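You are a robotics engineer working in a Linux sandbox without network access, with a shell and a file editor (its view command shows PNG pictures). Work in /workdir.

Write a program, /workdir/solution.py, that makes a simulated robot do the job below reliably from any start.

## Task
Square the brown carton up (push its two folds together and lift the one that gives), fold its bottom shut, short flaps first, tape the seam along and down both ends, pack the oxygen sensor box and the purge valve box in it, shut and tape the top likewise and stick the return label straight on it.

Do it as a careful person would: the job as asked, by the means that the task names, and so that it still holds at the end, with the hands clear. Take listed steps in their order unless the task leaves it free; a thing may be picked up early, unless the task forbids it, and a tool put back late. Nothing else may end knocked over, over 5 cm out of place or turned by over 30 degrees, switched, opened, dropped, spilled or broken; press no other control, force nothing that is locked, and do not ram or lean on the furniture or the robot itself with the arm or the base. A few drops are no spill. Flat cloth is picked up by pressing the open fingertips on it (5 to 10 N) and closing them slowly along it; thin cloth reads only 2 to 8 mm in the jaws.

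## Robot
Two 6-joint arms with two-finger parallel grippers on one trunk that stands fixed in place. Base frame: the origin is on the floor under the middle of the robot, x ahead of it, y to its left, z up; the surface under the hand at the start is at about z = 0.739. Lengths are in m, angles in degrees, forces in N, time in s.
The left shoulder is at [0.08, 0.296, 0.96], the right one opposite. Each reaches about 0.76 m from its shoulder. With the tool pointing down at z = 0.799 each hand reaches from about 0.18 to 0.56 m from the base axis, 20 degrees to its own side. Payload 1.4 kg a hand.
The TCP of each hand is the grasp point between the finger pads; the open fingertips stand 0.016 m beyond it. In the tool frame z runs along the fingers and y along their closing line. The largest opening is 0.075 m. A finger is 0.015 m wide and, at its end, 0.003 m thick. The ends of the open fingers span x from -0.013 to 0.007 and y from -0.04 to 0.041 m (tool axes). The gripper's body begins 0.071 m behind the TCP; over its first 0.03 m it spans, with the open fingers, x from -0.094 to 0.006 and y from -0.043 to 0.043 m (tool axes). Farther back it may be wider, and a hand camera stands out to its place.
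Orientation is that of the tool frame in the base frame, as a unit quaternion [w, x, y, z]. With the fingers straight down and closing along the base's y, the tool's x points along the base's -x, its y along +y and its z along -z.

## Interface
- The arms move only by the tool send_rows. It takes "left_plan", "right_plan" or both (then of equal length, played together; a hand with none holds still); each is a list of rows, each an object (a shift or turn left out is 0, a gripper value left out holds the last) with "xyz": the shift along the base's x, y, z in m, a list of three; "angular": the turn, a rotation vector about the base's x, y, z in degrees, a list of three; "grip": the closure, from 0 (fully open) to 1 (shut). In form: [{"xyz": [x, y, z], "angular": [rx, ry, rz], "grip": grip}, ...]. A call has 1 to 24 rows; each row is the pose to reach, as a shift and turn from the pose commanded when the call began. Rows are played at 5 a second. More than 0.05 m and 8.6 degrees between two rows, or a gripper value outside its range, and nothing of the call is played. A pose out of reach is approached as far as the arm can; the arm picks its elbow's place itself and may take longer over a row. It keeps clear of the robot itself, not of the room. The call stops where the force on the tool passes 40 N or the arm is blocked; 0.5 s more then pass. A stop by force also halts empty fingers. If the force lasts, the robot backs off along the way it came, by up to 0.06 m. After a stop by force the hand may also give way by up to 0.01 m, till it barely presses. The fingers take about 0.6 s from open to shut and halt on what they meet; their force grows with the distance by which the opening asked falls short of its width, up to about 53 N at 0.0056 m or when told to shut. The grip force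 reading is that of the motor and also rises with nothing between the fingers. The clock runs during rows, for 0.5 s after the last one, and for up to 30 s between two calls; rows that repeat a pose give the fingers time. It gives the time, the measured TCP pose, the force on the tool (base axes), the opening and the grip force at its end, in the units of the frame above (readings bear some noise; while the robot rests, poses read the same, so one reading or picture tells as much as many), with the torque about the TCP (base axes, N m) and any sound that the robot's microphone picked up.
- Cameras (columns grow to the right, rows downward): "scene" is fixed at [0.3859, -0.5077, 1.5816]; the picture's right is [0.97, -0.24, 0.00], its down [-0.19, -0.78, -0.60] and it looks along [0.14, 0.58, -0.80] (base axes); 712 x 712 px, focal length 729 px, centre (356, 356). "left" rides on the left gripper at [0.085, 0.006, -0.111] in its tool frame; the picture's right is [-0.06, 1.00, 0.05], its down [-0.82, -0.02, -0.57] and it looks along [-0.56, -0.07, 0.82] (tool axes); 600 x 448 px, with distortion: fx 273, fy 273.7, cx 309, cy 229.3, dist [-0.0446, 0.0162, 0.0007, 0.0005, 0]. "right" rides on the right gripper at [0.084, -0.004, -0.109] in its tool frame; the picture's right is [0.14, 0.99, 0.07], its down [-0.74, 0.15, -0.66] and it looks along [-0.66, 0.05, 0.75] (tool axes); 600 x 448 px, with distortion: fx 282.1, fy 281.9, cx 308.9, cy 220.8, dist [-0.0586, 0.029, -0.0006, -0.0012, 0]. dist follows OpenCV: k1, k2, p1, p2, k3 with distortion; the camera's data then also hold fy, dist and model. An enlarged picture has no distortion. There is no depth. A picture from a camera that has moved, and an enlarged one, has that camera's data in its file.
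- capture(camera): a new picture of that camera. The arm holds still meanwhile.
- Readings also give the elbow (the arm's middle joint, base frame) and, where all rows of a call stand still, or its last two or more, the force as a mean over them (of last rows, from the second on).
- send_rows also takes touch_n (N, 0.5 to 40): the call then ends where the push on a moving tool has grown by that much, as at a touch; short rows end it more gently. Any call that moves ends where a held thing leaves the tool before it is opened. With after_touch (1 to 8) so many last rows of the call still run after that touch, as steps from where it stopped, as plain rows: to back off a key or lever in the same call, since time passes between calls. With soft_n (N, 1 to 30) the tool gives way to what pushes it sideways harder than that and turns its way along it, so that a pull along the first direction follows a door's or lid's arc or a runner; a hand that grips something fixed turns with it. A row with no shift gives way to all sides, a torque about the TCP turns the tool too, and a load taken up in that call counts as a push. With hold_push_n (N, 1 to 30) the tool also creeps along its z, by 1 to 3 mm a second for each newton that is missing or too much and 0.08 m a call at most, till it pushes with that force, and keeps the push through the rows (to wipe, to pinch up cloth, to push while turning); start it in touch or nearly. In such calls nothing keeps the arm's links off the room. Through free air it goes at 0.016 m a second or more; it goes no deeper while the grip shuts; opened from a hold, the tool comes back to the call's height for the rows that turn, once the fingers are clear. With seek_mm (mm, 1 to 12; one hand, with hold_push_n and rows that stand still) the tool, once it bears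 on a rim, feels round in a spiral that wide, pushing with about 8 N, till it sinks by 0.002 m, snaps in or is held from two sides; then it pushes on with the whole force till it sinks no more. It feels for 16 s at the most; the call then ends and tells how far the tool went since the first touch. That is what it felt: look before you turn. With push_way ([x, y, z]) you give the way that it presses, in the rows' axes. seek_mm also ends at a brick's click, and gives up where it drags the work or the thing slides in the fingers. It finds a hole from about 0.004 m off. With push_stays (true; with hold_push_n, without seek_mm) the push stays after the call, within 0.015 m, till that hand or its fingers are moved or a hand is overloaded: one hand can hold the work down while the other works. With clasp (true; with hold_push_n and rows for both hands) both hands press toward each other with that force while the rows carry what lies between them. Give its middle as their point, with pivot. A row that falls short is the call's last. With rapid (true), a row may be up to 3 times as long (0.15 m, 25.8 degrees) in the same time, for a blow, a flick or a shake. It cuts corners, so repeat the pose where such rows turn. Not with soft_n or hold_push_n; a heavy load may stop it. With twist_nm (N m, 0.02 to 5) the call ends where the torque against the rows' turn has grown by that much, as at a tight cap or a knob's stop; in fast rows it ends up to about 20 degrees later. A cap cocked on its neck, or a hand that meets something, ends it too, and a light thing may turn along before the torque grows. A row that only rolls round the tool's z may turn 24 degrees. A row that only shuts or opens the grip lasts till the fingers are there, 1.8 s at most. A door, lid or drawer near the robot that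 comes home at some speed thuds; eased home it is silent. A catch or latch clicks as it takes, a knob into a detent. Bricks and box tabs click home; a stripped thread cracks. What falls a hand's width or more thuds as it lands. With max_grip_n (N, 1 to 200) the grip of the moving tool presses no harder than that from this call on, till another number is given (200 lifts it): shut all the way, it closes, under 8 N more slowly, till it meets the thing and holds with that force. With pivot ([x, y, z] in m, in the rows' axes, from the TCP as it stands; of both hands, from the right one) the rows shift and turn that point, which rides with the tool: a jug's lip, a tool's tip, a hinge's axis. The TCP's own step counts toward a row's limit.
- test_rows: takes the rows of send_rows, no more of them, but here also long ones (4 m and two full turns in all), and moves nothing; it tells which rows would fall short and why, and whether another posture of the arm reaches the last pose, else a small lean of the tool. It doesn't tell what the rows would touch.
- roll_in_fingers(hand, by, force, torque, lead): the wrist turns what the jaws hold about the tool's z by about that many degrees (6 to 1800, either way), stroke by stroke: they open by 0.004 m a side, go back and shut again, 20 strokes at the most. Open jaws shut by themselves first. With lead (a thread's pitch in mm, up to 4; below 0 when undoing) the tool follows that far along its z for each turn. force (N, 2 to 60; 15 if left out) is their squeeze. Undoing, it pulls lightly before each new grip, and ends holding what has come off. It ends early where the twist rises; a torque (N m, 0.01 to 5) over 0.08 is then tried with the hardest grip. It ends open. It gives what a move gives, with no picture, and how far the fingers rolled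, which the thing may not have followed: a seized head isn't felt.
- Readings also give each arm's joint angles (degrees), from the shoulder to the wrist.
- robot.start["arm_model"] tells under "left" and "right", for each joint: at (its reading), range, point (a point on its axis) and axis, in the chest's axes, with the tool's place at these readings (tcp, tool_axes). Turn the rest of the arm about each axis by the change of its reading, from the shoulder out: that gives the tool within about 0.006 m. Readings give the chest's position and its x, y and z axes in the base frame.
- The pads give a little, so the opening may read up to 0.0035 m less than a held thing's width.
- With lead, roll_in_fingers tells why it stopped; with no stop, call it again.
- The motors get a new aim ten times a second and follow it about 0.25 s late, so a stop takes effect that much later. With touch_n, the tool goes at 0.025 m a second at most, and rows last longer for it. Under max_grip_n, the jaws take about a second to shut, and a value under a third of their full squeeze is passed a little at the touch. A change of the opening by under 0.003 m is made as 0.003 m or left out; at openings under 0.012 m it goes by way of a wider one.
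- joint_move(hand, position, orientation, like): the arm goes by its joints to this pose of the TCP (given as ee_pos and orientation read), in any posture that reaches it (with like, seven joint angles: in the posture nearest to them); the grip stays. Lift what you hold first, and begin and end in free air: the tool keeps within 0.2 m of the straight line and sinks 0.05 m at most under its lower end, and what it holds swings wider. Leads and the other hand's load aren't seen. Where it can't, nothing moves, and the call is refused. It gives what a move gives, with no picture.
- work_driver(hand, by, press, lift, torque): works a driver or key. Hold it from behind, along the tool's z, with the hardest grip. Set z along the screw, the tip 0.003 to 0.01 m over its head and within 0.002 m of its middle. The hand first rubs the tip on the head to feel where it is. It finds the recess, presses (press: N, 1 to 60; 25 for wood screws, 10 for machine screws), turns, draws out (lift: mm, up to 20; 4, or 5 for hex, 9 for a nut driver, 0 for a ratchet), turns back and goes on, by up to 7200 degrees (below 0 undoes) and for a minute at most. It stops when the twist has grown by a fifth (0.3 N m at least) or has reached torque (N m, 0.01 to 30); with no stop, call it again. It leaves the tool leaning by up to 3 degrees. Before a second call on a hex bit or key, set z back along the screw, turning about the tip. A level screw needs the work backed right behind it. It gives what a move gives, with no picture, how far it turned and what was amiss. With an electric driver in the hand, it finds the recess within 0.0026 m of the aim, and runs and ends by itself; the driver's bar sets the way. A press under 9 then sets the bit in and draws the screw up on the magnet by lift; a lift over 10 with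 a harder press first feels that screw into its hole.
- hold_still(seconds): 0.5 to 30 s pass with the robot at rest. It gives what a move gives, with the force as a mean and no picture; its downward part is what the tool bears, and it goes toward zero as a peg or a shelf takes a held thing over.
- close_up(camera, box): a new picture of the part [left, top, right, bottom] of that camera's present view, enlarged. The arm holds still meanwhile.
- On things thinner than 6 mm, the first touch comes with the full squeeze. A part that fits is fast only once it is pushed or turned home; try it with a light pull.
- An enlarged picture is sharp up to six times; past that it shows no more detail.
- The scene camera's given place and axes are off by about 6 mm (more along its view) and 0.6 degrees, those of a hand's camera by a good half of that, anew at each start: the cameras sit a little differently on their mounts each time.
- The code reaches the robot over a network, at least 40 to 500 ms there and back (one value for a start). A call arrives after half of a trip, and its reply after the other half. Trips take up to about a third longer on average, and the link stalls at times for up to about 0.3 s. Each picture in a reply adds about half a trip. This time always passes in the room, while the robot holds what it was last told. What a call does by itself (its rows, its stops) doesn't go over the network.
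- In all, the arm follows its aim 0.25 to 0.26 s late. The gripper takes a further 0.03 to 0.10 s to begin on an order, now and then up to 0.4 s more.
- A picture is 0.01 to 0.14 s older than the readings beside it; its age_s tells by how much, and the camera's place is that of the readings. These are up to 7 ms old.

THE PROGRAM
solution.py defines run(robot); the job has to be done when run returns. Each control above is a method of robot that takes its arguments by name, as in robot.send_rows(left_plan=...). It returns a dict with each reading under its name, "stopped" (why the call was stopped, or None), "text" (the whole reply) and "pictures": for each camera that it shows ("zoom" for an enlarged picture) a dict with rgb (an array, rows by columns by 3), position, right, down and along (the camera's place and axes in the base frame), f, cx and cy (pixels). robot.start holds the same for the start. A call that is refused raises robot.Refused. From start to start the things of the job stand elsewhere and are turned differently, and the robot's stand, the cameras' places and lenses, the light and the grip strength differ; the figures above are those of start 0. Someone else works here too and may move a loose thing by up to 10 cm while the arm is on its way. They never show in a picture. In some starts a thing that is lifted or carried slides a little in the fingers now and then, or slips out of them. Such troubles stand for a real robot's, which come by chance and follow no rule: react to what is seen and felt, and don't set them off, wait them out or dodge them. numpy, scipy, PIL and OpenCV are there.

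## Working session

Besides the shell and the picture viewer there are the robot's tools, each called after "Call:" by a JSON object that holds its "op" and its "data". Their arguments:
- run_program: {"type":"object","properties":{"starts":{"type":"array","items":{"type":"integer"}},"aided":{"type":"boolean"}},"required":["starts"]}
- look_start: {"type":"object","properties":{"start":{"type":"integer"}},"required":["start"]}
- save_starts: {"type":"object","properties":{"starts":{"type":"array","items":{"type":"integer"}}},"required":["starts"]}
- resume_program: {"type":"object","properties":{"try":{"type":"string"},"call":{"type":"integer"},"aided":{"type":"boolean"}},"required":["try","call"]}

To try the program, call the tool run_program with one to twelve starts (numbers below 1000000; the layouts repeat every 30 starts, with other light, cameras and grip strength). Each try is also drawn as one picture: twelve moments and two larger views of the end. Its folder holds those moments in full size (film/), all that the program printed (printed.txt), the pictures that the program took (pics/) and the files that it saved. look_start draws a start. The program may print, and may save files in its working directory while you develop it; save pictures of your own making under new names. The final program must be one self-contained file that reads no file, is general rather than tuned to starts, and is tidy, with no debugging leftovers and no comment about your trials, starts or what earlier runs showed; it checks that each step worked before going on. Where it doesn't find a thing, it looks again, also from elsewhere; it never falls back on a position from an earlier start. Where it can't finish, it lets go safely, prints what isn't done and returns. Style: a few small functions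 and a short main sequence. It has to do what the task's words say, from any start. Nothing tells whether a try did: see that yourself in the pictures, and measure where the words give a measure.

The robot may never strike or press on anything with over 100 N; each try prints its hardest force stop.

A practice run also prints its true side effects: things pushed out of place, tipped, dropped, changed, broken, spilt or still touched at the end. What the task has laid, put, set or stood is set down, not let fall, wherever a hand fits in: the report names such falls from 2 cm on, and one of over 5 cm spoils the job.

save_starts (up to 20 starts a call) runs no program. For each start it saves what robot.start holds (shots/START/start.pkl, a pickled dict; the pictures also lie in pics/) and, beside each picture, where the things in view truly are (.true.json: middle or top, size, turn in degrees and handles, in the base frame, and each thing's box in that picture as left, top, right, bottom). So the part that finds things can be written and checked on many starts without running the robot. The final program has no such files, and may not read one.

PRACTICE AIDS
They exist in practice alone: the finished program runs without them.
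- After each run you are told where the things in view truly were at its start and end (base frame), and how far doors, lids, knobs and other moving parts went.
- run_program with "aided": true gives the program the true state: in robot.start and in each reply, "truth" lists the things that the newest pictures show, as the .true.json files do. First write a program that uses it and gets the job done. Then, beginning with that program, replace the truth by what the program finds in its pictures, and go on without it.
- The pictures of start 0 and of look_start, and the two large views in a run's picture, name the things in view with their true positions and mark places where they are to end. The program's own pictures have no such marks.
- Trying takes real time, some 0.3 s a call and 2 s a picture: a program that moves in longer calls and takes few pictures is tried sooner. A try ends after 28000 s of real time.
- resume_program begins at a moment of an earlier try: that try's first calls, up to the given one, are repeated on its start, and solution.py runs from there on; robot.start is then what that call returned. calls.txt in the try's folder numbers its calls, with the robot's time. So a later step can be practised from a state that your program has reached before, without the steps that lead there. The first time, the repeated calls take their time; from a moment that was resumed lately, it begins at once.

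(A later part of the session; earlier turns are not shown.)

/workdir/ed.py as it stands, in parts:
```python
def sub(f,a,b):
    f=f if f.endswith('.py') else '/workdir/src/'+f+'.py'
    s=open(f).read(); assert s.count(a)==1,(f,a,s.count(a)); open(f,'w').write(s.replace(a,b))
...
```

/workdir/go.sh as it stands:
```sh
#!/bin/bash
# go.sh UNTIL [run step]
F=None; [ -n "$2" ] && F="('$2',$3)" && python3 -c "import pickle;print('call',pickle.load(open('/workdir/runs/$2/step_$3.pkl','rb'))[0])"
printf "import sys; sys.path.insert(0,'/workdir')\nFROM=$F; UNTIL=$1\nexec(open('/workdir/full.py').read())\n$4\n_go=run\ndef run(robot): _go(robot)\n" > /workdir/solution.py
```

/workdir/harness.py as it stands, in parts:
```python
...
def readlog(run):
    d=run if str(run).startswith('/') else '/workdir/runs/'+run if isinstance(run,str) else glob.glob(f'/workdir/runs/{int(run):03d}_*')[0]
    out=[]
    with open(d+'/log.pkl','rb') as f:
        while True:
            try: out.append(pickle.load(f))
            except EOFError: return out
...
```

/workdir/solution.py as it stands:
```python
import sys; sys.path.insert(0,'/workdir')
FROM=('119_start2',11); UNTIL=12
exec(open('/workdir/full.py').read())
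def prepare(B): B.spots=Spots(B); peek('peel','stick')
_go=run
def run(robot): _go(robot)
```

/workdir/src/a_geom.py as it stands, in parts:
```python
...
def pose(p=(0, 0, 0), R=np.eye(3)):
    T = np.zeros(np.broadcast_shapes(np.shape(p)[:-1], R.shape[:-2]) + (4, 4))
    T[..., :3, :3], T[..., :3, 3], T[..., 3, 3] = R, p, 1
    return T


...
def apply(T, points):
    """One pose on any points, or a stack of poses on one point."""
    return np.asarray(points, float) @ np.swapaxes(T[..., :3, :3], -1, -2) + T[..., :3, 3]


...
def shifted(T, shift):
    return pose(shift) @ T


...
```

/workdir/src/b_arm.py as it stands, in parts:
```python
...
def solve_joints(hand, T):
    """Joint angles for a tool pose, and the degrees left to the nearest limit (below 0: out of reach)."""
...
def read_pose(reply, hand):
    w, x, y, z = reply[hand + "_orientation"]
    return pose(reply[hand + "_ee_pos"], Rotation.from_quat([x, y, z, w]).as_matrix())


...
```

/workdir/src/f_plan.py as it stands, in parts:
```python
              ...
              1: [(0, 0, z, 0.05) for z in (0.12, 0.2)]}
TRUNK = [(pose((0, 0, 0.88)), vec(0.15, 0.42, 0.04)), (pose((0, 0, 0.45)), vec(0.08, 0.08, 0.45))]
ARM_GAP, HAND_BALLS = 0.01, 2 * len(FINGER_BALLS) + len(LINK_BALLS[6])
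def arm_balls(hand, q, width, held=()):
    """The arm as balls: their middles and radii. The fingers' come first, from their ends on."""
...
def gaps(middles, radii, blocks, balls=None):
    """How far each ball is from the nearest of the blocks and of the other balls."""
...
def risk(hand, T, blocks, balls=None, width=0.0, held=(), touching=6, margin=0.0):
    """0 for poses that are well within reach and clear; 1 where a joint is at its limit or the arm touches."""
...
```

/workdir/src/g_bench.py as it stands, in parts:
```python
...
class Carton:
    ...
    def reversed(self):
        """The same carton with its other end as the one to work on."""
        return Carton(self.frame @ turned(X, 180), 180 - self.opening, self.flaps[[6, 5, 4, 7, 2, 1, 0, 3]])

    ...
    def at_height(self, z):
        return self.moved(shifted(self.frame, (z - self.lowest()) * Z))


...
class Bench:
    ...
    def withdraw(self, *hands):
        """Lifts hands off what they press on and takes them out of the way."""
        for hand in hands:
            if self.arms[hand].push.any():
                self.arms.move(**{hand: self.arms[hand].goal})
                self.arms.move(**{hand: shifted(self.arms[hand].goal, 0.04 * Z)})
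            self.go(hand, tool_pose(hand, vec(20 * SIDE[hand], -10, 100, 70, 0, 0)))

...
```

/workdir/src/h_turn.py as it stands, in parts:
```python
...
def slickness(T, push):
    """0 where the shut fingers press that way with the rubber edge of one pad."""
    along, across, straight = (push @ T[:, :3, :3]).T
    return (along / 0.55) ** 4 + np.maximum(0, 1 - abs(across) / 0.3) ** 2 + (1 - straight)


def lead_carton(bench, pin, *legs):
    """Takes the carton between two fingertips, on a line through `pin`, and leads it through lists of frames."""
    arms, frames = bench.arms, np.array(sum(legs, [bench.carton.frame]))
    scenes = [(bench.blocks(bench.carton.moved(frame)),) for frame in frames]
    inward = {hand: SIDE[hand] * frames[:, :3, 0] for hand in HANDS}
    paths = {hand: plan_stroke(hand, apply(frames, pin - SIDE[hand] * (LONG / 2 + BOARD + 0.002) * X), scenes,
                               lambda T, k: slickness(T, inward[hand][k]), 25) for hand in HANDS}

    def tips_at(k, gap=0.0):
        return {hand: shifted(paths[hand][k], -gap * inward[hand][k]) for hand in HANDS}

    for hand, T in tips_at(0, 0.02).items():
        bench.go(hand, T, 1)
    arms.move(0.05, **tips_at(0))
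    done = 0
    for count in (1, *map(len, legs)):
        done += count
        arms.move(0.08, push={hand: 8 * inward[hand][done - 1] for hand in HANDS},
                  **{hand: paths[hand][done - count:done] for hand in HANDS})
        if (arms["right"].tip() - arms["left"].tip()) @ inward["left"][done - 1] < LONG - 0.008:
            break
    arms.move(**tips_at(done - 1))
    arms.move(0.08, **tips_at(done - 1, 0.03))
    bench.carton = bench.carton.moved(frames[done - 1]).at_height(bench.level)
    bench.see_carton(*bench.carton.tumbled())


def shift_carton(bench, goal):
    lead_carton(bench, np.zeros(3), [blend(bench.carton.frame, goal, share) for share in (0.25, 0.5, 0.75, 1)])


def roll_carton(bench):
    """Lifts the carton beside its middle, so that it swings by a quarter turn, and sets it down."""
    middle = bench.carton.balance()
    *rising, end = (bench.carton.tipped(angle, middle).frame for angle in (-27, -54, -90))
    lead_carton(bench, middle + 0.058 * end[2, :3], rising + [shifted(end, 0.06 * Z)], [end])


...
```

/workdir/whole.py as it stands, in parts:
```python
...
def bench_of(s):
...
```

```bash
cd /workdir && ls runs | tail -12 && cat tr.sh && ./tr.sh 128_start2 2>/dev/null | head -40; cat tmp/t6.py; cat tmp/t9.py
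```

```text
122_start9
123_start2
124_start34
125_start1
125_start11
125_start12
125_start13
125_start14
125_start6
126_start13
127_start14
128_start2
#!/bin/bash
# tr.sh run [from to]: events of a run, or its calls from..to
f=$(ls -d /workdir/runs/$1*/ | tail -1)trace.txt; [ -d /workdir/runs/$1 ] && f=/workdir/runs/$1/trace.txt
if [ -z "$2" ]; then grep -v '\] \. \|Done:' $f | cut -c1-150; else awk -F'[][]' -v a=$2 -v b=$3 '$2>=a && $2<=b' $f | sed -E 's/^[0-9]+\[([0-9]+)\] (\. )?/\1 /; s/<[a-z_]+:/</' | cut -c1-170; fi
0[716] cost choose_spot [-0.08 -0.85  0.38] 0.90
11[716] STEP sticking the label on
11[725] ! [725] left hand out of reach, approached as far as the arm can row 1 (row 1: the arm would meet the robot's body; short by 0.004 m and 0.0 d
11[725] ! Trouble: out of reach
11[726] ! [726] left hand out of reach, approached as far as the arm can row 1 (row 1: the arm would meet the robot's body; short by 0.005 m and 0.0 d
11[728] ! [728] left hand out of reach, approached as far as the arm can row 1 (row 1: the arm would meet the robot's body; short by 0.026 m and 0.0 d
11[729] ! clamp r 0mm 9deg
11[733] cost way<withdraw right 0/20  spare -4  2.82
11[745] seen 0.82 off 0 2 1, 0 0 0 op 92 fl 90 94 90 93 / 92 fl 90 90 90 90
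11[754] ! [754] left hand out of reach, approached as far as the arm can row 2 (row 2: the arm would meet the robot's body; short by 0.016 m and 0.0 d
11[754] ! Trouble: out of reach
11[758] ! clamp r 0mm 9deg
11[762] cost way<withdraw right 0/20  spare -5  3.09
11[776] seen 0.85 off 0 1 1, 0 0 0 op 92 fl 90 94 90 93 / 92 fl 90 90 90 90
11[785] ! [785] left hand out of reach, approached as far as the arm can row 2 (row 2: the arm would meet the robot's body; short by 0.018 m and 1.0 d
11[785] ! Trouble: out of reach
11[786] ! [786] left hand out of reach, approached as far as the arm can row 1 (row 1: the arm would meet the robot's body; short by 0.004 m and 0.0 d
11[788] ! [788] left hand out of reach, approached as far as the arm can row 1 (row 1: the arm would meet the robot's body; short by 0.026 m and 0.0 d
11[789] ! clamp r 0mm 9deg
11[793] cost way<withdraw right 0/20  spare -4  3.01
11[800] seen 0.80 off 0 1 1, 0 0 0 op 92 fl 90 94 90 93 / 92 fl 90 90 92 90
11[809] ! [809] left hand out of reach, approached as far as the arm can row 2 (row 2: the arm would meet the robot's body; short by 0.017 m and 1.0 d
11[809] ! Trouble: out of reach
11[810] ! [810] left hand out of reach, approached as far as the arm can row 1 (row 1: the arm would meet the robot's body; short by 0.005 m and 0.0 d
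11[812] ! [812] left hand out of reach, approached as far as the arm can row 1 (row 1: the arm would meet the robot's body; short by 0.025 m and 0.0 d
11[813] ! clamp r 0mm 9deg
11[817] cost way<withdraw right 0/20  spare -3  2.65
11[829] seen 0.75 off -1 1 1, 0 0 0 op 92 fl 90 94 90 93 / 92 fl 92 90 92 90
11[838] ! [838] left hand out of reach, approached as far as the arm can row 2 (row 2: the arm would meet the robot's body; short by 0.019 m and 1.0 d
11[838] ! Trouble: out of reach
11[839] ! [839] left hand out of reach, approached as far as the arm can row 1 (row 1: the arm would meet the robot's body; short by 0.005 m and 0.0 d
11[841] ! [841] left hand out of reach, approached as far as the arm can row 1 (row 1: the arm would meet the robot's body; short by 0.025 m and 0.0 d
11[842] ! clamp r 0mm 9deg
11[846] cost way<withdraw right 0/20  spare -5  3.21
11[849] ! Stopped: a step went wrong five times. Not done: sticking the label on
import sys; RUN=sys.argv[1]; N=list(map(int,sys.argv[2:])); sys.argv=['x']; __name__='t'
exec(open('/workdir/whole.py').read())
print=_pr
for e in harness.readlog(RUN):
    if e['n'] in N:
      for h in HANDS:
        for T in (read_pose(e['reply'],h),e['arms'][h]['told']):
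          q=solve_joints(h,T)[0]; m,rr=arm_balls(h,q,0.0); g=gaps(m,rr,TRUNK); k=g.argmin(); print(e['n'],h,q.round(),T[:3,3].round(3),'z',T[:3,2].round(1),'x',T[:3,0].round(1),k,round(1000*g[k]),m[k].round(3))
import sys; sys.argv=['x']; __name__='t'
exec(open('/workdir/whole.py').read())
print=_pr
def cost_note(what,x,v):
    if what=='plan_label_grasp' or (what.startswith('way') and v>0.9): OUT.append(f'{x} {v:.2f}')
for s in sorted(LAY):
    B=bench_of(s); B.withdraw(*HANDS); OUT.clear(); B.carton=Carton(B.spots.top_up,90,np.full(8,90)); del B.things['green'],B.things['blue']
    stick_label(B); print(s,(1000*(B.spots.labelling-B.spots.top_up)[:2,3]).round(),*OUT,end=' | ')
```

```bash
cd /workdir && cat src/b_arm.py && cat full.py
```

```text
# ---------------------------------------------------------------- kinematics

SIDE = {"left": 1.0, "right": -1.0}
OTHER = {"left": "right", "right": "left"}
SHOULDER_AHEAD, UPPER_ARM, FOREARM, WRIST_LINK = 0.02, 0.264, vec(0.245, 0, 0.06), 0.074
WRIST_TO_TCP = vec(0.044, 0, 0.1663)
FINGER_END = vec(0, 0, 0.016)
TOOL_AT_ZERO = np.column_stack([-Z, Y, X])
JOINT_AXES = (Z, Y, Y, Y, -Z, X)
JOINT_LOW, JOINT_HIGH = vec(-148, -88, 2, -88, -88, -118), vec(173, 118, 175, 88, 88, 118)
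LINK_MASSES = ((1, 1.4, (0, 0, 0.13)), (2, 1.0, (0.12, 0, 0.05)), (3, 0.45, (0.06, 0, 0.03)),
               (4, 0.4, (0.03, 0, 0)), (6, 0.65, (-0.03, 0, -0.09)))
JOINT_STIFFNESS = np.radians(vec(78, 78, 78, 10.5, 10.5, 10.5))


def arm_foot(hand):
    return vec(0.06, 0.3 * SIDE[hand], 0.96)


def link_frames(hand, q):
    """Frames at the six joints and at the TCP; q is counted alike on both arms."""
    frames = [pose(arm_foot(hand))]
    shifts = (0 * X, SHOULDER_AHEAD * X, UPPER_ARM * Z, FOREARM, WRIST_LINK * X, 0 * X)
    for shift, axis, angle in zip(shifts, JOINT_AXES, np.moveaxis(q - vec(0, 0, 90, 0, 0, 0), -1, 0)):
        frames.append(frames[-1] @ pose(shift, rot(axis, angle)))
    return frames[1:] + [frames[-1] @ pose(TOOL_AT_ZERO @ WRIST_TO_TCP, TOOL_AT_ZERO)]


def tool_pose(hand, q):
    return link_frames(hand, q)[-1]


def solve_joints(hand, T):
    """Joint angles for a tool pose, and the degrees left to the nearest limit (below 0: out of reach)."""
    wrist = apply(T, -WRIST_TO_TCP) - arm_foot(hand)
    yaw = heading(wrist)
    R = rot(Z, -yaw) @ T[..., :3, :3] @ TOOL_AT_ZERO.T
    pitch = wrap(angle_of(-R[..., 2, 0], R[..., 0, 0]) - 60) + 60
    swing = -np.degrees(np.arcsin(np.clip(R[..., 1, 0], -1, 1)))
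    roll = angle_of(-R[..., 1, 2], R[..., 1, 1])
    out = length(wrist[..., :2]) - SHOULDER_AHEAD - WRIST_LINK * cosd(pitch)
    up = wrist[..., 2] + WRIST_LINK * sind(pitch)
    span, fore = np.hypot(out, up), length(FOREARM)
    bend = np.degrees(np.arccos(np.clip((span ** 2 - UPPER_ARM ** 2 - fore ** 2) / (2 * UPPER_ARM * fore), -1, 1)))
    lean = angle_of(out, up) - angle_of(fore * sind(bend), UPPER_ARM + fore * cosd(bend))
    elbow = bend + angle_of(FOREARM[2], FOREARM[0])
    q = vec(yaw, lean, elbow, pitch + 90 - lean - elbow, swing, roll)
    return q, np.minimum(np.minimum(q - JOINT_LOW, JOINT_HIGH - q).min(-1), (UPPER_ARM + fore - 0.002 - span) * 500)


def within_reach(hand, T):
    """The pose itself, or the nearest one that keeps the joints off their limits."""
    q, spare = solve_joints(hand, T)
    if spare >= 1:
        return T
    low, high = np.maximum(JOINT_LOW + 1.5, vec(-180, -180, 29, -180, -180, -180)), JOINT_HIGH - 1.5

    def miss(joints):
        return difference(tool_pose(hand, joints), T) * vec(1000, 1000, 1000, 0.5, 0.5, 0.5)

    return tool_pose(hand, least_squares(miss, np.clip(q, low + 1, high - 1), bounds=(low, high), xtol=1e-4).x)


def joint_torques(frames, point, force, link=5):
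    """What a force at a point of a link does to the joints before it."""
    axes = np.array([F[:3, :3] @ axis for F, axis in zip(frames, JOINT_AXES)])
    levers = point - np.array([F[:3, 3] for F in frames[:6]])
    return np.sum(np.cross(levers, force) * axes, axis=1) * (np.arange(6) <= link)


def weight_torques(frames):
    return sum(joint_torques(frames, apply(frames[link], at), -9.81 * mass * Z, link) for link, mass, at in LINK_MASSES)


def joint_give(load, way):
    """Degrees by which the links lie off their motors: they sag under load and have some play."""
    return (vec(0.04, 0.045, 0.01, 0.2, 0.25, 0.6) * load + vec(0, 0, 0, 0.08, 0.15, 0.03) * np.tanh(load / 0.05)
            - vec(0.18, 0.04, 0, 0, 0.04, 0.03) * way)


def joint_lag(load, way):
    """Degrees by which friction keeps the motors behind their aim."""
    return way * (vec(0.25, 0.23, 0.48, 0.18, 0.44, 0.4) + vec(0, 0.055, 0, 0.22, 0, 0) * abs(load)) \
        - vec(0, 0.018, 0.008, 0, 0, 0) * load


def read_joints(reply, hand):
    a, s = reply[hand + "_joint angles"], -SIDE[hand]
    return vec(s * a[0], a[1], a[3], a[4], s * (a[5] - 90), s * a[6])


def read_pose(reply, hand):
    w, x, y, z = reply[hand + "_orientation"]
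    return pose(reply[hand + "_ee_pos"], Rotation.from_quat([x, y, z, w]).as_matrix())


def camera_pose(picture):
    axes = np.column_stack([picture[axis] for axis in ("right", "down", "along")])
    return pose(picture["position"], Rotation.from_matrix(axes).as_matrix())


# -------------------------------------------------------------------- motion

def too_long(step):
    return length(step[:3]) > 0.0495 or length(step[3:]) > 8.55


class Arm:
    """What is known of one arm: its errors, where it is meant to be and what it was told."""

    def __init__(self, hand, reply):
        self.hand, self.zero, self.eye, self.stand = hand, np.zeros(6), np.eye(4), np.eye(4)
        self.way, self.trim, self.push = np.zeros(6), np.zeros(6), np.zeros(3)
        self.told = self.goal = read_pose(reply, hand)
        self.mount, self.cast, self.unsure = np.eye(4), np.zeros(3, np.float32), False
        self.carry()
        self.note(reply)

    def carry(self, weight=0.0, middle=FINGER_END, end=FINGER_END, balls=()):
        """Tells what the hand holds, in the tool's frame: its weight, its working end and its shape."""
        self.weight, self.middle, self.end, self.held = weight, middle, end, balls

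    def burden(self, frames):
        return joint_torques(frames, apply(frames[6], self.middle), -self.weight * Z) \
            + joint_torques(frames, apply(frames[6], self.end), -self.push)

    def note(self, reply):
        self.read = read_pose(reply, self.hand)
        self.force, self.width = np.array(reply[self.hand + "_wrist_force"]), reply[self.hand + "_grip_width"]

    def joints(self):
        """The links' true angles, but for the errors of their zeros."""
        q = solve_joints(self.hand, self.read)[0]
        frames = link_frames(self.hand, q)
        return q + joint_give(weight_torques(frames) + self.burden(frames), self.way)

    def at(self):
        return self.stand @ tool_pose(self.hand, self.joints() + self.zero)

    def as_read(self, T):
        return tool_pose(self.hand, solve_joints(self.hand, inv(self.stand) @ T)[0] - self.zero)

    def tip(self):
        return apply(self.at(), self.end)

    def lag(self):
        return apply(self.goal, self.end) - self.tip()

    def give(self, force):
        """How far the working end yields to a force."""
        frames = link_frames(self.hand, self.joints())
        levers = np.array([joint_torques(frames, apply(frames[6], self.end), axis) for axis in (X, Y, Z)])
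        return levers @ np.radians(force @ levers / JOINT_STIFFNESS)

    def order_for(self, T, push):
        """The pose to ask for, so that the hand truly gets to T and pushes with that force there."""
        q, before = (solve_joints(self.hand, inv(self.stand) @ place)[0] for place in (T, self.goal))
        frames = link_frames(self.hand, q)
        self.way = np.clip(self.way + (q - before) / 0.12, -1, 1)
        self.goal, self.push = T, push
        burden = self.burden(frames)
        load = weight_torques(frames) + burden
        motors = q - self.zero - joint_give(load, self.way) + joint_lag(load, self.way) - burden / JOINT_STIFFNESS + self.trim
        return within_reach(self.hand, tool_pose(self.hand, motors))


class Arms(dict):
    """Moves the hands through true poses in the base frame."""

    def __init__(self, robot):
        super().__init__({hand: Arm(hand, robot.start) for hand in HANDS})
        self.robot = robot

    def play(self, waiting, grips, options):
        """Sends rows of ordered poses, in as many calls as it takes."""
        hands = list(waiting[0])
        while waiting:
            origin = {hand: self[hand].told for hand in hands}
            plans, last = {hand: [] for hand in hands}, {hand: np.zeros(6) for hand in hands}
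            while waiting and all(len(plans[hand]) < 24 and length(last[hand][3:]) < 160 for hand in hands):
                row = {hand: difference(T, origin[hand]) for hand, T in waiting[0].items()}
                if any(too_long(row[hand] - last[hand]) for hand in hands):
                    waiting.insert(0, {hand: blend(self[hand].told, T, 0.5) for hand, T in waiting[0].items()})
                    continue
                for hand, T in waiting.pop(0).items():
                    self[hand].told, last[hand] = T, row[hand]
                    closure = {"grip": float(grips[hand])} if grips and hand in grips else {}
                    plans[hand].append({"xyz": row[hand][:3].tolist(), "angular": row[hand][3:].tolist(), **closure})
            self.reply = self.robot.send_rows(**{hand + "_plan": rows for hand, rows in plans.items()}, **options)
            before = {hand: arm.read for hand, arm in self.items()}
            for arm in self.values():
                arm.note(self.reply)
            stopped = self.reply["stopped"] or ("out of reach" if "out of reach" in self.reply["text"] else None)
            if stopped:
                for hand in HANDS if self.reply["stopped"] else hands:
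                    arm = self[hand]
                    arm.told, arm.push = arm.read if hand in hands else before[hand], np.zeros(3)
                    arm.goal, arm.unsure = arm.at(), True
                raise (Slipped if "left the tool" in stopped else Stopped)(stopped.split(";")[0])

    def move(self, speed=0.15, spin=38.0, grips=None, push=None, left=None, right=None, **options):
        """Moves one hand or both through poses, in straight lines and in step with each other."""
        goals = {hand: [goal] if isinstance(goal, np.ndarray) else list(goal)
                 for hand, goal in zip(HANDS, (left, right)) if goal is not None}
        paths = {hand: [self[hand].goal] for hand in goals}
        for k in range(max(len(goal) for goal in goals.values())):
            legs = {hand: (paths[hand][-1], goal[min(k, len(goal) - 1)]) for hand, goal in goals.items()}
            gaps = [difference(B, A) for A, B in legs.values()]
            seconds = max(max(length(gap[:3]) / speed, length(gap[3:]) / spin) for gap in gaps)
            steps = max(1, int(np.ceil(5 * seconds - 1e-6)))
            for hand, (A, B) in legs.items():
                paths[hand] += [blend(A, B, (i + 1) / steps) for i in range(steps)]
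        orders = {}
        for hand, path in paths.items():
            forces = np.linspace(self[hand].push, (push or {}).get(hand, np.zeros(3)), len(path))
            orders[hand] = [self[hand].order_for(T, force) for T, force in zip(path[1:], forces[1:])]
        self.play([dict(zip(orders, row)) for row in zip(*orders.values())], grips, options)

    def settle(self, hand):
        """In free air: takes out the offset that a stop may have left between the orders and the arm."""
        arm = self[hand]
        miss = difference(arm.at(), arm.goal)
        if arm.unsure:
            arm.unsure = False
            arm.told = pose(arm.told[:3, 3] + miss[:3], from_turn(miss[3:]) @ arm.told[:3, :3])
            self.move(**{hand: [arm.goal] * 2})

    def swing(self, grips=None, **goals):
        """Goes to poses through free air, turning all joints evenly."""
        ends = {hand: [solve_joints(hand, T)[0] for T in (self[hand].goal, goal)] for hand, goal in goals.items()}
        steps = max(2, int(max(np.abs(b - a).max() for a, b in ends.values()) / 20) + 1)
        self.move(0.22, 40, grips, **{
            hand: [tool_pose(hand, a + (b - a) * i / steps) for i in range(1, steps)] + [goals[hand]]
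            for hand, (a, b) in ends.items()})

    def press(self, **forces):
        self.move(push=forces, **{hand: [self[hand].goal] * 3 for hand in forces})

    def grip(self, hand, closure, **options):
        self.play([{hand: self[hand].told}], {hand: closure}, options)
        return self[hand].width
# development wrapper for whole runs; exec'd by solution.py after FROM, UNTIL are set
import harness,dev,time,pickle,traceback,builtins,glob,shutil
harness.load(globals()); _NAMES=NAMES; exec(open('/workdir/exp.py').read()); TRUE=NAMES; NAMES=_NAMES
TRACE=open('trace.txt','a'); DEV['step']=0
def tr(*a): builtins.print(f"{DEV['step']}[{harness.LOG[0].n}]",*a,file=TRACE,flush=True)
def print(*a):
    tr('!',*a)
    if str(a[0]).startswith(('Trouble','Stopped')): builtins.print(f"{DEV['step']}[{harness.LOG[0].n}]",' '.join(map(str,a))[:70])
harness.print=lambda *a:tr('!',*a)
exec(open('/workdir/costs.py').read())
def ints(a): return ' '.join('%d'%x for x in np.round(a))
def carton_state(guess=False):
    R=DEV['R']
    try:
        e=DEV['B'].carton; t=canon(Carton(*harness.true_carton(R,globals(),None)),e); d=difference(t.frame,e.frame)
        return f"off {ints(d[:3]*1000)}, {ints(d[3:])} op {t.opening:.0f} fl {ints(t.flaps[:4])}"+(f" / {e.opening:.0f} fl {ints(e.flaps[:4])}" if guess else '')
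    except Exception as x: return f"at {ints(1000*e.frame[:3,3])} {heading(e.frame[:3,0]):.0f} op {e.opening:.0f} fl {ints(e.flaps)}" if guess else ''
def thing_off(k,frame):
    R=DEV['R']; t=R.truth and R.fresh.get(TRUE[k])
    if not t: return ''
    d=inv(frame)@R.mem['W']@pose(t['centre'],rot(Z,t['yaw']+90*(k=='label'))); return f"{k} off {ints(1000*d[:3,3])}, {wrap(heading(d[:3,0]),180):.0f} tilt {t['tilt']}"
def caller():
    f=sys._getframe(); out=[]
    while f:
        n=f.f_code.co_filename
        if '/src/' in n and not n.endswith('b_arm.py') and f.f_code.co_name not in('<lambda>','<listcomp>','attempt','run'): out.append(f'{f.f_code.co_name}:{f.f_lineno}')
        f=f.f_back
    return '<'.join(out[:2])
def each_call(name,r):
    if 'B' not in DEV or name in('capture','close_up'): return
    B=DEV['B']; A=B.arms
    tr('.',caller(),carton_state(),'|',' ; '.join(ints(1000*(a.tip()-apply(a.goal,a.end)))+' F '+ints(a.force) for h in HANDS for a in [noted(A[h],r)]),
       *[thing_off(k,noted(A[h],r).at()@inv(g)) for h,(k,g) in B.loads.items()],r.get('heard',''))
def noted(a,r): b=Arm.__new__(Arm); b.__dict__.update(a.__dict__); b.note(r); return b
def after(cls,name,then):
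    f=getattr(cls,name)
    def g(*a,**k): r=f(*a,**k); then(r,*a); return r
    setattr(cls,name,g)
def begun(r,B,*a):
    R=DEV['R']; DEV['B']=B; dev.saveviews(sys._getframe(2).f_locals['views'],R.truth)
    if R.truth:
        c=R.truth['brown carton']; R.mem['C']=C=B.carton.front(); R.mem['W']=C@inv(pose([*c['centre'][:2],c['foot_top_z'][0]],rot(Z,harness.true_yaw(R))))
        tr('calibrated',(1000*(C[:3,3]-[*c['centre'][:2],c['foot_top_z'][0]])).round(),turn_of(R.mem['W'][:3,:3]).round(1))
after(Bench,'__init__',begun)
after(Bench,'find',lambda r,B,k,*a:tr('found',k,'%.2f'%DEV['share'],thing_off(k,B.things[k][0])))
after(Bench,'see_carton',lambda r,B,*a:tr('seen %.2f'%DEV['share'],carton_state(True)))
after(View,'__init__',lambda r,s,*a:'B' in DEV and pickle.dump(({k:x for k,x in s.__dict__.items() if k not in('tones','maps')},plain(DEV['B']),DEV['R'].truth and DEV['R'].fresh),open(f"view_{DEV['R'].n}.pkl",'wb')))
def shares(f):
    def g(*a,**k):
        r=f(*a,**k); n=DEV['R'].n,f,isinstance(a[1],str) and a[1]; DEV['share']=max(r[0],DEV['share']) if DEV.get('at')==n else r[0]; DEV['at']=n; return r
    return g
match_thing,match_carton=shares(match_thing),shares(match_carton)
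def peek(*names):
    def f(r,A,*a):
        c=caller()
        if c.startswith(names): DEV['R'].capture(camera='scene'); tr('peek',c,carton_state(),*[ints(1000*-A[h].lag())+' F '+ints(A[h].force)+' ;' for h in HANDS])
    after(type(DEV['B'].arms),'play',f)
def plain(B): return {k:(v.__dict__ if k in('carton','spots') else v) for k,v in B.__dict__.items() if k!='arms'}
def revive(d,A):
    B=Bench.__new__(Bench); B.__dict__.update(d); B.arms=A; B.carton=Carton(**d['carton']); B.spots=Spots.__new__(Spots); B.spots.__dict__.update(d.get('spots',{})); return B
_run,_attempt=run,attempt
def attempt(B,step):
    k=DEV['step']=DEV.get('next',FROM[1] if FROM else 0); DEV['next']=k+1
    pickle.dump((DEV['R'].n,plain(B),{h:a.__dict__ for h,a in B.arms.items()}),open(f'step_{k}.pkl','wb')); tr('STEP',ALL[k][0])
    _attempt(B,step)
    pickle.dump((DEV['R'].n,plain(B),{h:a.__dict__ for h,a in B.arms.items()}),open(f'step_{k+1}.pkl','wb'))
ALL=STEPS; STEPS=ALL[FROM[1] if FROM else 0:UNTIL]
def run(robot):
    global survey,Arms
    t0=time.time(); shutil.copytree('/workdir/src','src',dirs_exist_ok=True)
    if FROM:
        n,d,arms=pickle.load(open(f'/workdir/runs/{FROM[0]}/step_{FROM[1]}.pkl','rb')); R,A=harness.begin(robot,globals(),FROM[0],n)
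        for h in A: A[h].__dict__.update(arms[h]); A[h].note(R.start)
        B=DEV['B']=revive(d,A); survey=lambda arms:B
    else: R,A=harness.begin(robot,globals())
    DEV['R']=R; Arms=lambda robot:A; R.hook=each_call
    try:
        if FROM and 'prepare' in globals(): prepare(B)
        _run(R)
    except Exception: tr('!',traceback.format_exc()); builtins.print(traceback.format_exc()[-300:])
    builtins.print('calls',R.n,'%.0f s real'%(time.time()-t0))
```

```bash
cd /workdir && cat whole.py | head -60; cat > tmp/t10.py <<'E'
import sys; RUNS=sys.argv[1:]; sys.argv=['x']; __name__='t'
exec(open('/workdir/whole.py').read())
print=_pr
import re
for RUN in RUNS:
    where={}
    for l in open(f'/workdir/runs/{RUN}/trace.txt'):
        m=re.match(r'(\d+)\[(\d+)\] \. (\w+)',l)
        if m: where[int(m[2])]=m[1]+m[3]
    out={}
    for e in harness.readlog(RUN):
        if 'left_ee_pos' not in e['reply']: continue
        for h in HANDS:
            q=solve_joints(h,read_pose(e['reply'],h))[0]; m,rr=arm_balls(h,q,0.0); g=gaps(m[:HAND_BALLS+3],rr[:HAND_BALLS+3],TRUNK).min()
            if g<0.035: k=where.get(e['n'],'?')+h[0]; out[k]=min(out.get(k,99),round(1000*g))
    print(RUN,out)
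E
python3 tmp/t10.py $(ls runs | grep -E '^(119|122|125)_')
```

```text
"""dry run of the whole job on recorded layouts: whole.py first last layouts..."""
import os; os.environ['OMP_NUM_THREADS']=os.environ['OPENBLAS_NUM_THREADS']='1'
exec(open('/workdir/off.py').read())
import time,glob
LAY=pickle.load(open('/workdir/cache/lay.pkl','rb')); OUT=[]
exec(open('/workdir/costs.py').read())
LIM={'way':0.9,'choose_spot':1,'free_place':1,'Fold':0.8,'plan_crease':1.5,'plan_box':2,'plan_rise':2,'lead':0.8,'plan_pinch':1,'slide':0.8,'plan_label':1,'hold_b':3.2,'':1}
def cost_note(what,hand,value):
    if value>=[l for k,l in LIM.items() if what.startswith(k)][0]: OUT.append(f"{what} {hand if isinstance(hand,str) or what in('plan_crease','plan_box_grasp') else ''} {value:.1f}")
Bench.find=lambda *a:None
Bench.see_carton=lambda s,*a:[s.look(h,s.carton.frame[:3,3],vec(*SIDES[0])+0.5*SIDE[h]*Y,0.4) for h in HANDS]
View=lambda *a:None
def _take(s,name,hand,grasp,width,force): s.loads[hand]=name,grasp; s.arms.grip(hand,1-width/0.075)
Bench.take=_take
match_carton=lambda v,c:(1,c); read_flaps=lambda v,c:c; true_grasp=lambda v,g:g; seam_is_taped=lambda B:True
_ledge=hold_ledge
def hold_ledge(B): _ledge(B); return B.arms["left"].tip()[2]-0.003
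_play=Arms.play
def play(s,waiting,*a):
    worst=1
    for row in waiting[::2]+waiting[-1:]:
        b=[arm_balls(h,solve_joints(h,row.get(h,s[h].told))[0],s[h].width) for h in HANDS]
        d=length(b[0][0][24:,None]-b[1][0][24:])-b[0][1][24:,None]-b[1][1][24:]; worst=min(worst,d.min())
    if worst<0.012:
        f=sys._getframe(2); OUT.append(f'ARMS {f.f_back.f_code.co_name}:{f.f_back.f_lineno}/{f.f_code.co_name} {1000*worst:.0f}')
    return _play(s,waiting,*a)
Arms.play=play
_pr=print
def print(*a,**k):
    if a[:1]!=('ledge',): _pr(*a,**k)
def bench_of(s):
    C,things,E=LAY[s]; st=dev.start(s%20); R=FakeRobot(st); A=R.A=Arms(R)
    for h in HANDS: A[h].mount=inv(A[h].read)@camera_pose(st['pictures'][h])
    for f in sorted(glob.glob(f'/workdir/runs/1[0-9][0-9]_start{s}/step_0.pkl'))[-1:]:
        for h,a in pickle.load(open(f,'rb'))[2].items(): A[h].zero,A[h].stand=a['zero'],a['stand']; A[h].goal=A[h].at()
    A.swing(dict(left=1,right=1),**{h:tool_pose(h,vec(*q)) for h,q in zip(HANDS,LOOKOUTS[-1])})
    B=Bench(A,C,E); B.things=dict(things)
    B.things['leaflet']=things['leaflet'][0]@turned(Y,-60)@pose((0.15,0,-0.02)),vec(0.15,0.22,0.02)
    B.things['feeder']=things['label'][0]@pose((0.026,0,-FEEDER[2])),FEEDER; B.spots=Spots(B); return B
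if __name__=='__main__':
  for s in map(int,sys.argv[2:]):
    t0=time.time(); OUT.clear(); B=bench_of(s)
    for k,(name,step) in enumerate(STEPS[:int(sys.argv[1])]):
        OUT.append(f'#{k}')
        try: step(B)
        except Failed as e: OUT.append(f'FAILED {e}')
    print(s,'; '.join(OUT).replace('; #',' #').replace('  ',' '),'%.0fs %d calls'%(time.time()-t0,B.arms.robot.n),flush=True)
119_start10 {'6gol': 14, '6lead_cartonl': 26, '10rollr': 14, '10withdrawr': 29, '10gor': 29}
119_start11 {}
119_start13 {}
119_start2 {'3gol': 30, '5gor': 26, '5fold_long_flapsr': 20, '6gol': 17, '6lead_cartonl': 17, '10rollr': -11, '10withdrawr': 14, '10gor': 14}
119_start3 {'2slide_cartonr': 34, '2gol': 33, '2hold_ledgel': 31, '2raise_wallsl': 18, '2raise_wallsr': 34, '2gor': 35, '3gol': 30, '6gol': 14, '6lead_cartonl': 27, '10gor': 22, '10rollr': 8, '10withdrawr': 25}
119_start7 {'6gol': 19, '6lead_cartonl': 34, '10gor': 12, '10rollr': 10, '10withdrawr': 12}
119_start8 {'2gor': 35, '2raise_wallsl': 29, '6gol': 14, '6lead_cartonl': 27, '10gor': 18, '10bendr': 31, '10rollr': 8, '10withdrawr': 20}
119_start9 {'6gol': 16, '6lead_cartonl': 32}
122_start9 {'?l': 16, '7creaser': 18, '10gor': 14, '10bendr': 33, '10rollr': 12, '10withdrawr': 25}
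125_start1 {'2hold_ledgel': 29, '2gol': 29, '2raise_wallsl': 23, '2raise_wallsr': 29, '2gor': 29, '5gol': 16, '5lead_cartonl': 32}
125_start11 {'6gol': 18, '6lead_cartonl': 32, '10rollr': 17}
125_start12 {'2raise_wallsr': 30, '6gol': 14, '6lead_cartonl': 28, '7creaser': 22, '10rollr': 17, '10withdrawr': 22, '10gor': 22}
125_start13 {'5gol': 5, '5lead_cartonl': 25}
125_start14 {'2raise_wallsr': 33, '2gor': 33, '6gol': 16, '6lead_cartonl': 26, '7creaser': 34, '10gor': 15, '10bendr': 33, '10rollr': 7, '10withdrawr': 14, '11gol': 27}
125_start6 {'6gol': 14, '6lead_cartonl': 26, '7creaser': 16, '10gor': 17, '10bendr': 34, '10rollr': 7, '10withdrawr': 27}
```

```bash
cd /workdir && cat > tmp/t10.py <<'E'
import sys; RUNS=sys.argv[1:]; sys.argv=['x']; __name__='t'
exec(open('/workdir/whole.py').read())
print=_pr
import re
for RUN in RUNS:
    where={}
    for l in open(f'/workdir/runs/{RUN}/trace.txt'):
        m=re.match(r'(\d+)\[(\d+)\] \. (\w+)',l)
        if m: where[int(m[2])]=m[1]
    out={}
    for e in harness.readlog(RUN):
        if 'left_ee_pos' not in e['reply'] or e['n'] not in where: continue
        for h in HANDS:
            q=solve_joints(h,read_pose(e['reply'],h))[0]; m,rr=arm_balls(h,q,0.0); G=gaps(m[:HAND_BALLS+3],rr[:HAND_BALLS+3],TRUNK); g=G.min()
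            bad="robot's body" in e['reply']['text'] and h+' hand out' in e['reply']['text']
            k=where.get(e['n'],'?')+h[0]+'BAD'*bad
            if g<0.02 or bad: out[k]=min(out.get(k,(999,)),(round(1000*g),int(G.argmin()),*map(int,1000*m[G.argmin()]),e['n']))
    print(RUN,out)
E
python3 tmp/t10.py $(ls runs | grep -E '^(119|122|125|128)_'); grep -l "robot's body" runs/*/trace.txt
```

```text
119_start10 {'6l': (14, 43, 204, 198, 940, 307), '10r': (14, 43, 101, 7, 978, 508)}
119_start11 {}
119_start13 {}
119_start2 {'5r': (20, 40, 191, -177, 906, 400), '6l': (17, 43, 201, 262, 954, 462), '10r': (-11, 33, 155, 109, 941, 687)}
119_start3 {'2rBAD': (52, 13, 162, -476, 820, 74), '2l': (18, 30, 187, -219, 875, 125), '6l': (14, 43, 205, 192, 939, 322), '10r': (8, 33, 154, 109, 960, 515)}
119_start7 {'6l': (19, 43, 207, 204, 947, 305), '10r': (10, 26, 176, 126, 932, 506)}
119_start8 {'6l': (14, 27, 163, -107, 950, 302), '10r': (8, 33, 162, 103, 958, 489)}
119_start9 {'6l': (16, 43, 208, 180, 934, 309)}
122_start9 {'7r': (18, 32, 187, -89, 923, 348), '10r': (12, 29, 175, 140, 940, 561)}
125_start1 {'5l': (16, 24, 185, -10, 925, 510)}
125_start11 {'6l': (18, 43, 209, 186, 939, 295), '10r': (17, 43, 126, 0, 982, 514)}
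125_start12 {'6l': (14, 40, 185, 55, 845, 290), '10r': (17, 37, 174, 57, 931, 544)}
125_start13 {'5l': (5, 24, 173, -50, 928, 397)}
125_start14 {'6l': (16, 43, 204, 177, 946, 297), '10r': (7, 37, 165, 52, 926, 513)}
125_start6 {'6l': (14, 43, 205, 188, 938, 309), '7r': (16, 32, 185, -97, 905, 345), '10r': (7, 33, 162, 110, 957, 532)}
128_start2 {'11l': (13, 40, 185, 94, 868, 756), '11lBAD': (14, 40, 185, 93, 868, 754)}
runs/087_start3/trace.txt
runs/096_start4/trace.txt
runs/101_start0/trace.txt
runs/101_start1/trace.txt
runs/118_start4/trace.txt
runs/118_start8/trace.txt
runs/119_start3/trace.txt
runs/128_start2/trace.txt
```

```bash
cd /workdir && ./tr.sh 128_start2 716 728; ./tr.sh 128_start2 745 755; cat costs.py
```

```text
716 cost choose_spot [-0.08 -0.85  0.38] 0.90
716 STEP sticking the label on
717 go:142<26 off -1 1 1, 0 0 0 op 92 fl 90 94 90 93 | 39 50 -12 F 0 0 3 ; 0 -1 -1 F -2 1 0 
718 go:142<26 off -1 1 1, 0 0 0 op 92 fl 90 94 90 93 | 1 -1 -1 F 0 1 2 ; 0 -1 -1 F -2 2 2 
719 go:142<26 off -1 1 1, 0 0 0 op 92 fl 90 94 90 93 | 1 -1 -1 F 0 1 2 ; 69 -40 113 F -2 1 1 
720 go:142<26 off -1 1 1, 0 0 0 op 92 fl 90 94 90 93 | 1 -1 -1 F 0 1 2 ; 3 -1 2 F 1 -2 -1 
721 lead_carton:27<42 off -1 1 1, 0 0 0 op 92 fl 90 94 90 93 | 1 0 -2 F -1 2 0 ; 1 -1 0 F 6 -2 -3 
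722 lead_carton:31<42 off -1 2 1, 0 0 -1 op 92 fl 90 94 90 93 | 2 -1 -3 F -3 5 0 ; -2 0 0 F 9 -9 1 
723 lead_carton:31<42 off -7 -6 1, 0 0 -6 op 92 fl 90 94 90 93 | 3 1 -2 F -2 7 -1 ; -4 3 0 F 9 -8 -2 
724 lead_carton:35<42 off -7 -6 1, 0 0 -6 op 92 fl 90 94 90 93 | 1 2 -5 F -1 0 -3 ; -1 0 0 F 4 -1 -2 
725 ! [725] left hand out of reach, approached as far as the arm can row 1 (row 1: the arm would meet the robot's body; short by 0.004 m and 0.0 degrees)
725 lead_carton:36<42 off -7 -6 1, 0 0 -6 op 92 fl 90 94 90 93 | 16 -17 -1 F 3 -1 -2 ; -6 11 3 F -4 2 2 
725 ! Trouble: out of reach
726 ! [726] left hand out of reach, approached as far as the arm can row 1 (row 1: the arm would meet the robot's body; short by 0.005 m and 0.0 degrees)
726 let_go:35 off -7 -6 1, 0 0 -6 op 92 fl 90 94 90 93 | 0 0 0 F 2 -2 -1 ; -2 -2 -5 F -3 2 0 
727 let_go:43 off -7 -6 1, 0 0 -6 op 92 fl 90 94 90 93 | 0 0 1 F 2 -1 0 ; 0 0 0 F -4 1 0 
728 ! [728] left hand out of reach, approached as far as the arm can row 1 (row 1: the arm would meet the robot's body; short by 0.026 m and 0.0 degrees)
728 let_go:45 off -7 -6 1, 0 0 -6 op 92 fl 90 94 90 93 | 12 -35 -97 F 3 -2 -1 ; 0 0 0 F -4 2 1 
745 seen 0.82 off 0 2 1, 0 0 0 op 92 fl 90 94 90 93 / 92 fl 90 90 90 90
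746 go:142<26 off 0 2 1, 0 0 0 op 92 fl 90 94 90 93 | 52 27 4 F 1 0 0 ; -1 1 0 F 0 -1 -1 
747 go:142<26 off 0 2 1, 0 0 0 op 92 fl 90 94 90 93 | -2 1 1 F 2 1 2 ; -1 1 0 F -1 0 -1 
748 go:142<26 off 0 2 1, 0 0 0 op 92 fl 90 94 90 93 | -2 1 1 F 0 0 1 ; 65 8 157 F -6 1 -1 
749 go:142<26 off 0 2 1, 0 0 0 op 92 fl 90 94 90 93 | -2 1 1 F 2 2 1 ; 0 0 0 F -6 3 2 
750 lead_carton:27<42 off -1 2 1, 0 0 0 op 92 fl 90 94 90 93 | 1 0 3 F 0 1 3 ; -2 0 -1 F 1 -1 0 
751 lead_carton:31<42 off 2 3 1, 0 0 -4 op 92 fl 90 94 90 93 | 2 -1 2 F -4 6 2 ; -3 1 0 F 2 -7 0 
752 lead_carton:31<42 off 3 1 1, 0 0 -3 op 92 fl 90 94 90 93 | 4 1 2 F -6 8 -4 ; -5 2 -3 F 3 -6 -1 
753 lead_carton:35<42 off 3 1 1, 0 0 -3 op 92 fl 90 94 90 93 | -1 0 3 F -1 1 3 ; -3 0 -3 F -1 1 0 
754 ! [754] left hand out of reach, approached as far as the arm can row 2 (row 2: the arm would meet the robot's body; short by 0.016 m and 0.0 degrees)
754 lead_carton:36<42 off 3 1 1, 0 0 -3 op 92 fl 90 94 90 93 | 10 -15 8 F 0 -1 1 ; -1 1 0 F -4 2 1 
754 ! Trouble: out of reach
755 let_go:35 off 3 1 1, 0 0 -3 op 92 fl 90 94 90 93 | 0 0 0 F 2 -2 0 ; -1 -2 -3 F -1 1 0 
# logs the costs of plans through cost_note(where, value)
import sys
def where(k=2):
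    f=sys._getframe(k)
    while f.f_code.co_name in('<lambda>','<listcomp>','<dictcomp>'): f=f.f_back
    return f.f_code.co_qualname.split('.')[0 if f.f_code.co_name=='__init__' else -1] if hasattr(f.f_code,'co_qualname') else f.f_code.co_name
def cost_note(what,hand,value):
    if value>0.5: tr('cost',what,hand,'%.2f'%value)
_search,_smoothest,_plan_stroke,_plan_way=search,smoothest,plan_stroke,plan_way
def search(cost,*a):
    x=_search(cost,*a); w=where()
    if w not in('plan_way','look','edge'): cost_note(w,x.round(2),float(cost(x[None])[0]))
    return x
def plan_stroke(hand,points,scenes,wish,*a):
    P=_plan_stroke(hand,points,scenes,wish,*a); r=[float(risk(hand,T,*s)) for T,s in zip(P,scenes)]; k=int(np.argmax(r)); cost_note(where(),hand+' %d/%d'%(k,len(r))+why(hand,P[k],*scenes[k]).split(']')[1],r[k]); return P
def plan_way(hand,start,goal,blocks,balls,width,held=()):
    P=_plan_way(hand,start,goal,blocks,balls,width,held); r=risk(hand,np.array(P[:-1]),blocks,balls,width,held,0)
    if r.max()>0.8: cost_note('way<'+where(3),hand+' %d/%d '%(r.argmax(),len(r))+why(hand,P[r.argmax()],blocks,balls,width,held,0).split(']')[1],r.max())
    return P
```

```bash
cd /workdir && cat ed.py dry.sh && python3 - <<'E'
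from ed import *
sub('src/f_plan.py',"TRUNK = [(pose((0, 0, 0.88)), vec(0.15, 0.42, 0.04)), (pose((0, 0, 0.45)), vec(0.08, 0.08, 0.45))]",
"TRUNK = [(pose(0.88 * Z), vec(0.15, 0.42, 0.04)), (pose(0.87 * Z), vec(0.163, 0.42, 0.02)), (pose(0.45 * Z), vec(0.08, 0.08, 0.45))]")
sub('src/h_turn.py',"""    paths = {hand: plan_stroke(hand, apply(frames, pin - SIDE[hand] * (LONG / 2 + BOARD + 0.002) * X), scenes,
                               lambda T, k: slickness(T, inward[hand][k]), 25) for hand in HANDS}

""","""
    def plan(hand):
        def wish(T, k):
            ends = k in (0, len(frames) - 1)
            return slickness(T, inward[hand][k]) + (risk(hand, shifted(T, -0.025 * inward[hand][k]), *scenes[k]) if ends else 0)

        return plan_stroke(hand, apply(frames, pin - SIDE[hand] * (LONG / 2 + BOARD + 0.002) * X), scenes, wish, 25)

""")
sub('src/h_turn.py',"""    for hand, T in tips_at(0, 0.02).items():""","""    paths = {hand: plan(hand) for hand in HANDS}
    for hand, T in tips_at(0, 0.02).items():""")
E
cat > tmp/t11.py <<'E'
import sys; L=list(map(int,sys.argv[1:])); sys.argv=['x']; __name__='t'
exec(open('/workdir/whole.py').read())
print=_pr
_ps=plan_stroke
def plan_stroke(hand,points,scenes,wish,*a):
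    P=_ps(hand,points,scenes,wish,*a); P=np.array(P)
    OUT.append(f"{hand[0]} z{P[0,:3,2].round(1)} x{P[0,:3,0].round(1)} w{max(float(wish(P[k:k+1],k)[0]) for k in range(len(P))):.2f} r{max(float(risk(hand,T,*s)) for T,s in zip(P,scenes)):.2f}".replace('  ',' '))
    return list(P)
def cost_note(*a): pass
for s in L:
    B=bench_of(s); B.withdraw(*HANDS); OUT.clear(); del B.things['green'],B.things['blue'],B.things['gun']
    B.carton=Carton(B.spots.top_up,90,np.full(8,90))
    if s==2: shift_carton(B,B.spots.labelling); print(s,'label',*OUT); OUT.clear()
    B.carton=Carton(B.spots.bottom_up,90,np.repeat((90,0),4)).reversed().at_height(B.level); roll_carton(B); print(s,'roll',*OUT)
E
python3 tmp/t11.py 2 6 12; git status 2>/dev/null | head -3; cp src/h_turn.py tmp/h_new.py; cp src/f_plan.py tmp/f_new.py; cp runs/128_start2/src/{h_turn,f_plan}.py src/; python3 tmp/t11.py 2 6 12; cp tmp/h_new.py src/h_turn.py; cp tmp/f_new.py src/f_plan.py
```

```text
def sub(f,a,b):
    f=f if f.endswith('.py') else '/workdir/src/'+f+'.py'
    s=open(f).read(); assert s.count(a)==1,(f,a,s.count(a)); open(f,'w').write(s.replace(a,b))
def put(f,name,new):
    """replaces a top-level function or class, or a method (name with 4 blanks before it)"""
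    import re
    f='/workdir/src/'+f+'.py'; s=open(f).read(); ind=name[:len(name)-len(name.lstrip())]
    m=re.search(r'^%s(def|class) %s\b.*?(?=\n\n+ {0,%d}[^\s]|\Z)'%(ind,name.strip(),len(ind)),s,re.S|re.M); assert m,name
    open(f,'w').write((s[:m.start()]+new.strip('\n')+s[m.end():]).rstrip('\n')+'\n')
(python3 whole.py 13 0 2 4 7 9 11 15 18 > tmp/w1.txt 2>&1 & python3 whole.py 13 1 3 5 8 10 14 16 > tmp/w2.txt 2>&1; wait); cat tmp/w1.txt tmp/w2.txt | cut -c1-150 | head -${1:-50}
2 label l z[ 0.2 -0.9 -0.4] x[ 0.5 0.5 -0.7] w0.24 r0.01 r z[-0.  0.9 -0.4] x[-0.7 -0.3 -0.7] w0.24 r0.01
2 roll l z[ 0.3 -0.9 -0.4] x[ 0.2 0.5 -0.9] w0.14 r0.00 r z[ 0.1 0.9 -0.4] x[-0.5 -0.3 -0.8] w0.34 r0.01
6 roll l z[ 0.4 -0.9 -0.3] x[ 0.2 0.4 -0.9] w0.12 r0.00 r z[ 0.1 0.9 -0.4] x[-0.5 -0.3 -0.8] w0.35 r0.01
12 roll l z[ 0.4 -0.8 -0.3] x[ 0.4 0.5 -0.8] w0.09 r0.00 r z[ 0.1 0.9 -0.4] x[-0.4 -0.3 -0.9] w0.35 r0.01
2 label l z[ 0.3 -0.9 -0.4] x[-0.8 -0.5 0.3] w0.13 r0.03 r z[-0.1 0.9 -0.4] x[-0.7 -0.3 -0.7] w0.20 r0.01
2 roll l z[ 0.3 -0.9 -0.3] x[ 0.2 0.3 -0.9] w0.11 r0.02 r z[ 0.  0.9 -0.4] x[0.5 0.3 0.8] w0.29 r0.02
6 roll l z[ 0.3 -0.9 -0.3] x[ 0.2 0.4 -0.9] w0.10 r0.00 r z[ 0.  0.9 -0.3] x[0.4 0.3 0.9] w0.30 r0.01
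12 roll l z[ 0.4 -0.9 -0.3] x[ 0.2 0.4 -0.9] w0.08 r0.00 r z[ 0.  0.9 -0.3] x[0.4 0.3 0.9] w0.31 r0.02
```

```bash
cd /workdir && python3 - <<'E'
from ed import *
sub('src/h_turn.py',"""            ends = k in (0, len(frames) - 1)
            return slickness(T, inward[hand][k]) + (risk(hand, shifted(T, -0.025 * inward[hand][k]), *scenes[k]) if ends else 0)
""","""            backed_off = risk(hand, shifted(T, -0.03 * inward[hand][k]), []) if k in (0, len(frames) - 1) else 0
            return slickness(T, inward[hand][k]) + np.maximum(0, backed_off - 0.5)
""")
E
python3 tmp/t11.py 2 6 12
```

```text
2 label l z[ 0.2 -0.9 -0.4] x[ 0.5 0.5 -0.7] w0.20 r0.01 r z[-0.1 0.9 -0.4] x[-0.7 -0.3 -0.7] w0.22 r0.01
2 roll l z[ 0.3 -0.9 -0.3] x[ 0.  0.3 -1. ] w0.12 r0.00 r z[ 0.  0.9 -0.4] x[0.5 0.3 0.8] w0.29 r0.02
6 roll l z[ 0.3 -0.9 -0.3] x[ 0.1 0.3 -0.9] w0.10 r0.01 r z[ 0.1 0.9 -0.3] x[0.2 0.3 0.9] w0.30 r0.02
12 roll l z[ 0.4 -0.9 -0.3] x[ 0.2 0.4 -0.9] w0.08 r0.00 r z[ 0.1 0.9 -0.3] x[0.4 0.3 0.9] w0.31 r0.02
```

```bash
cd /workdir && ./go.sh 12 119_start2 11 "def prepare(B): B.spots=Spots(B)"
```

```text
call 716
```

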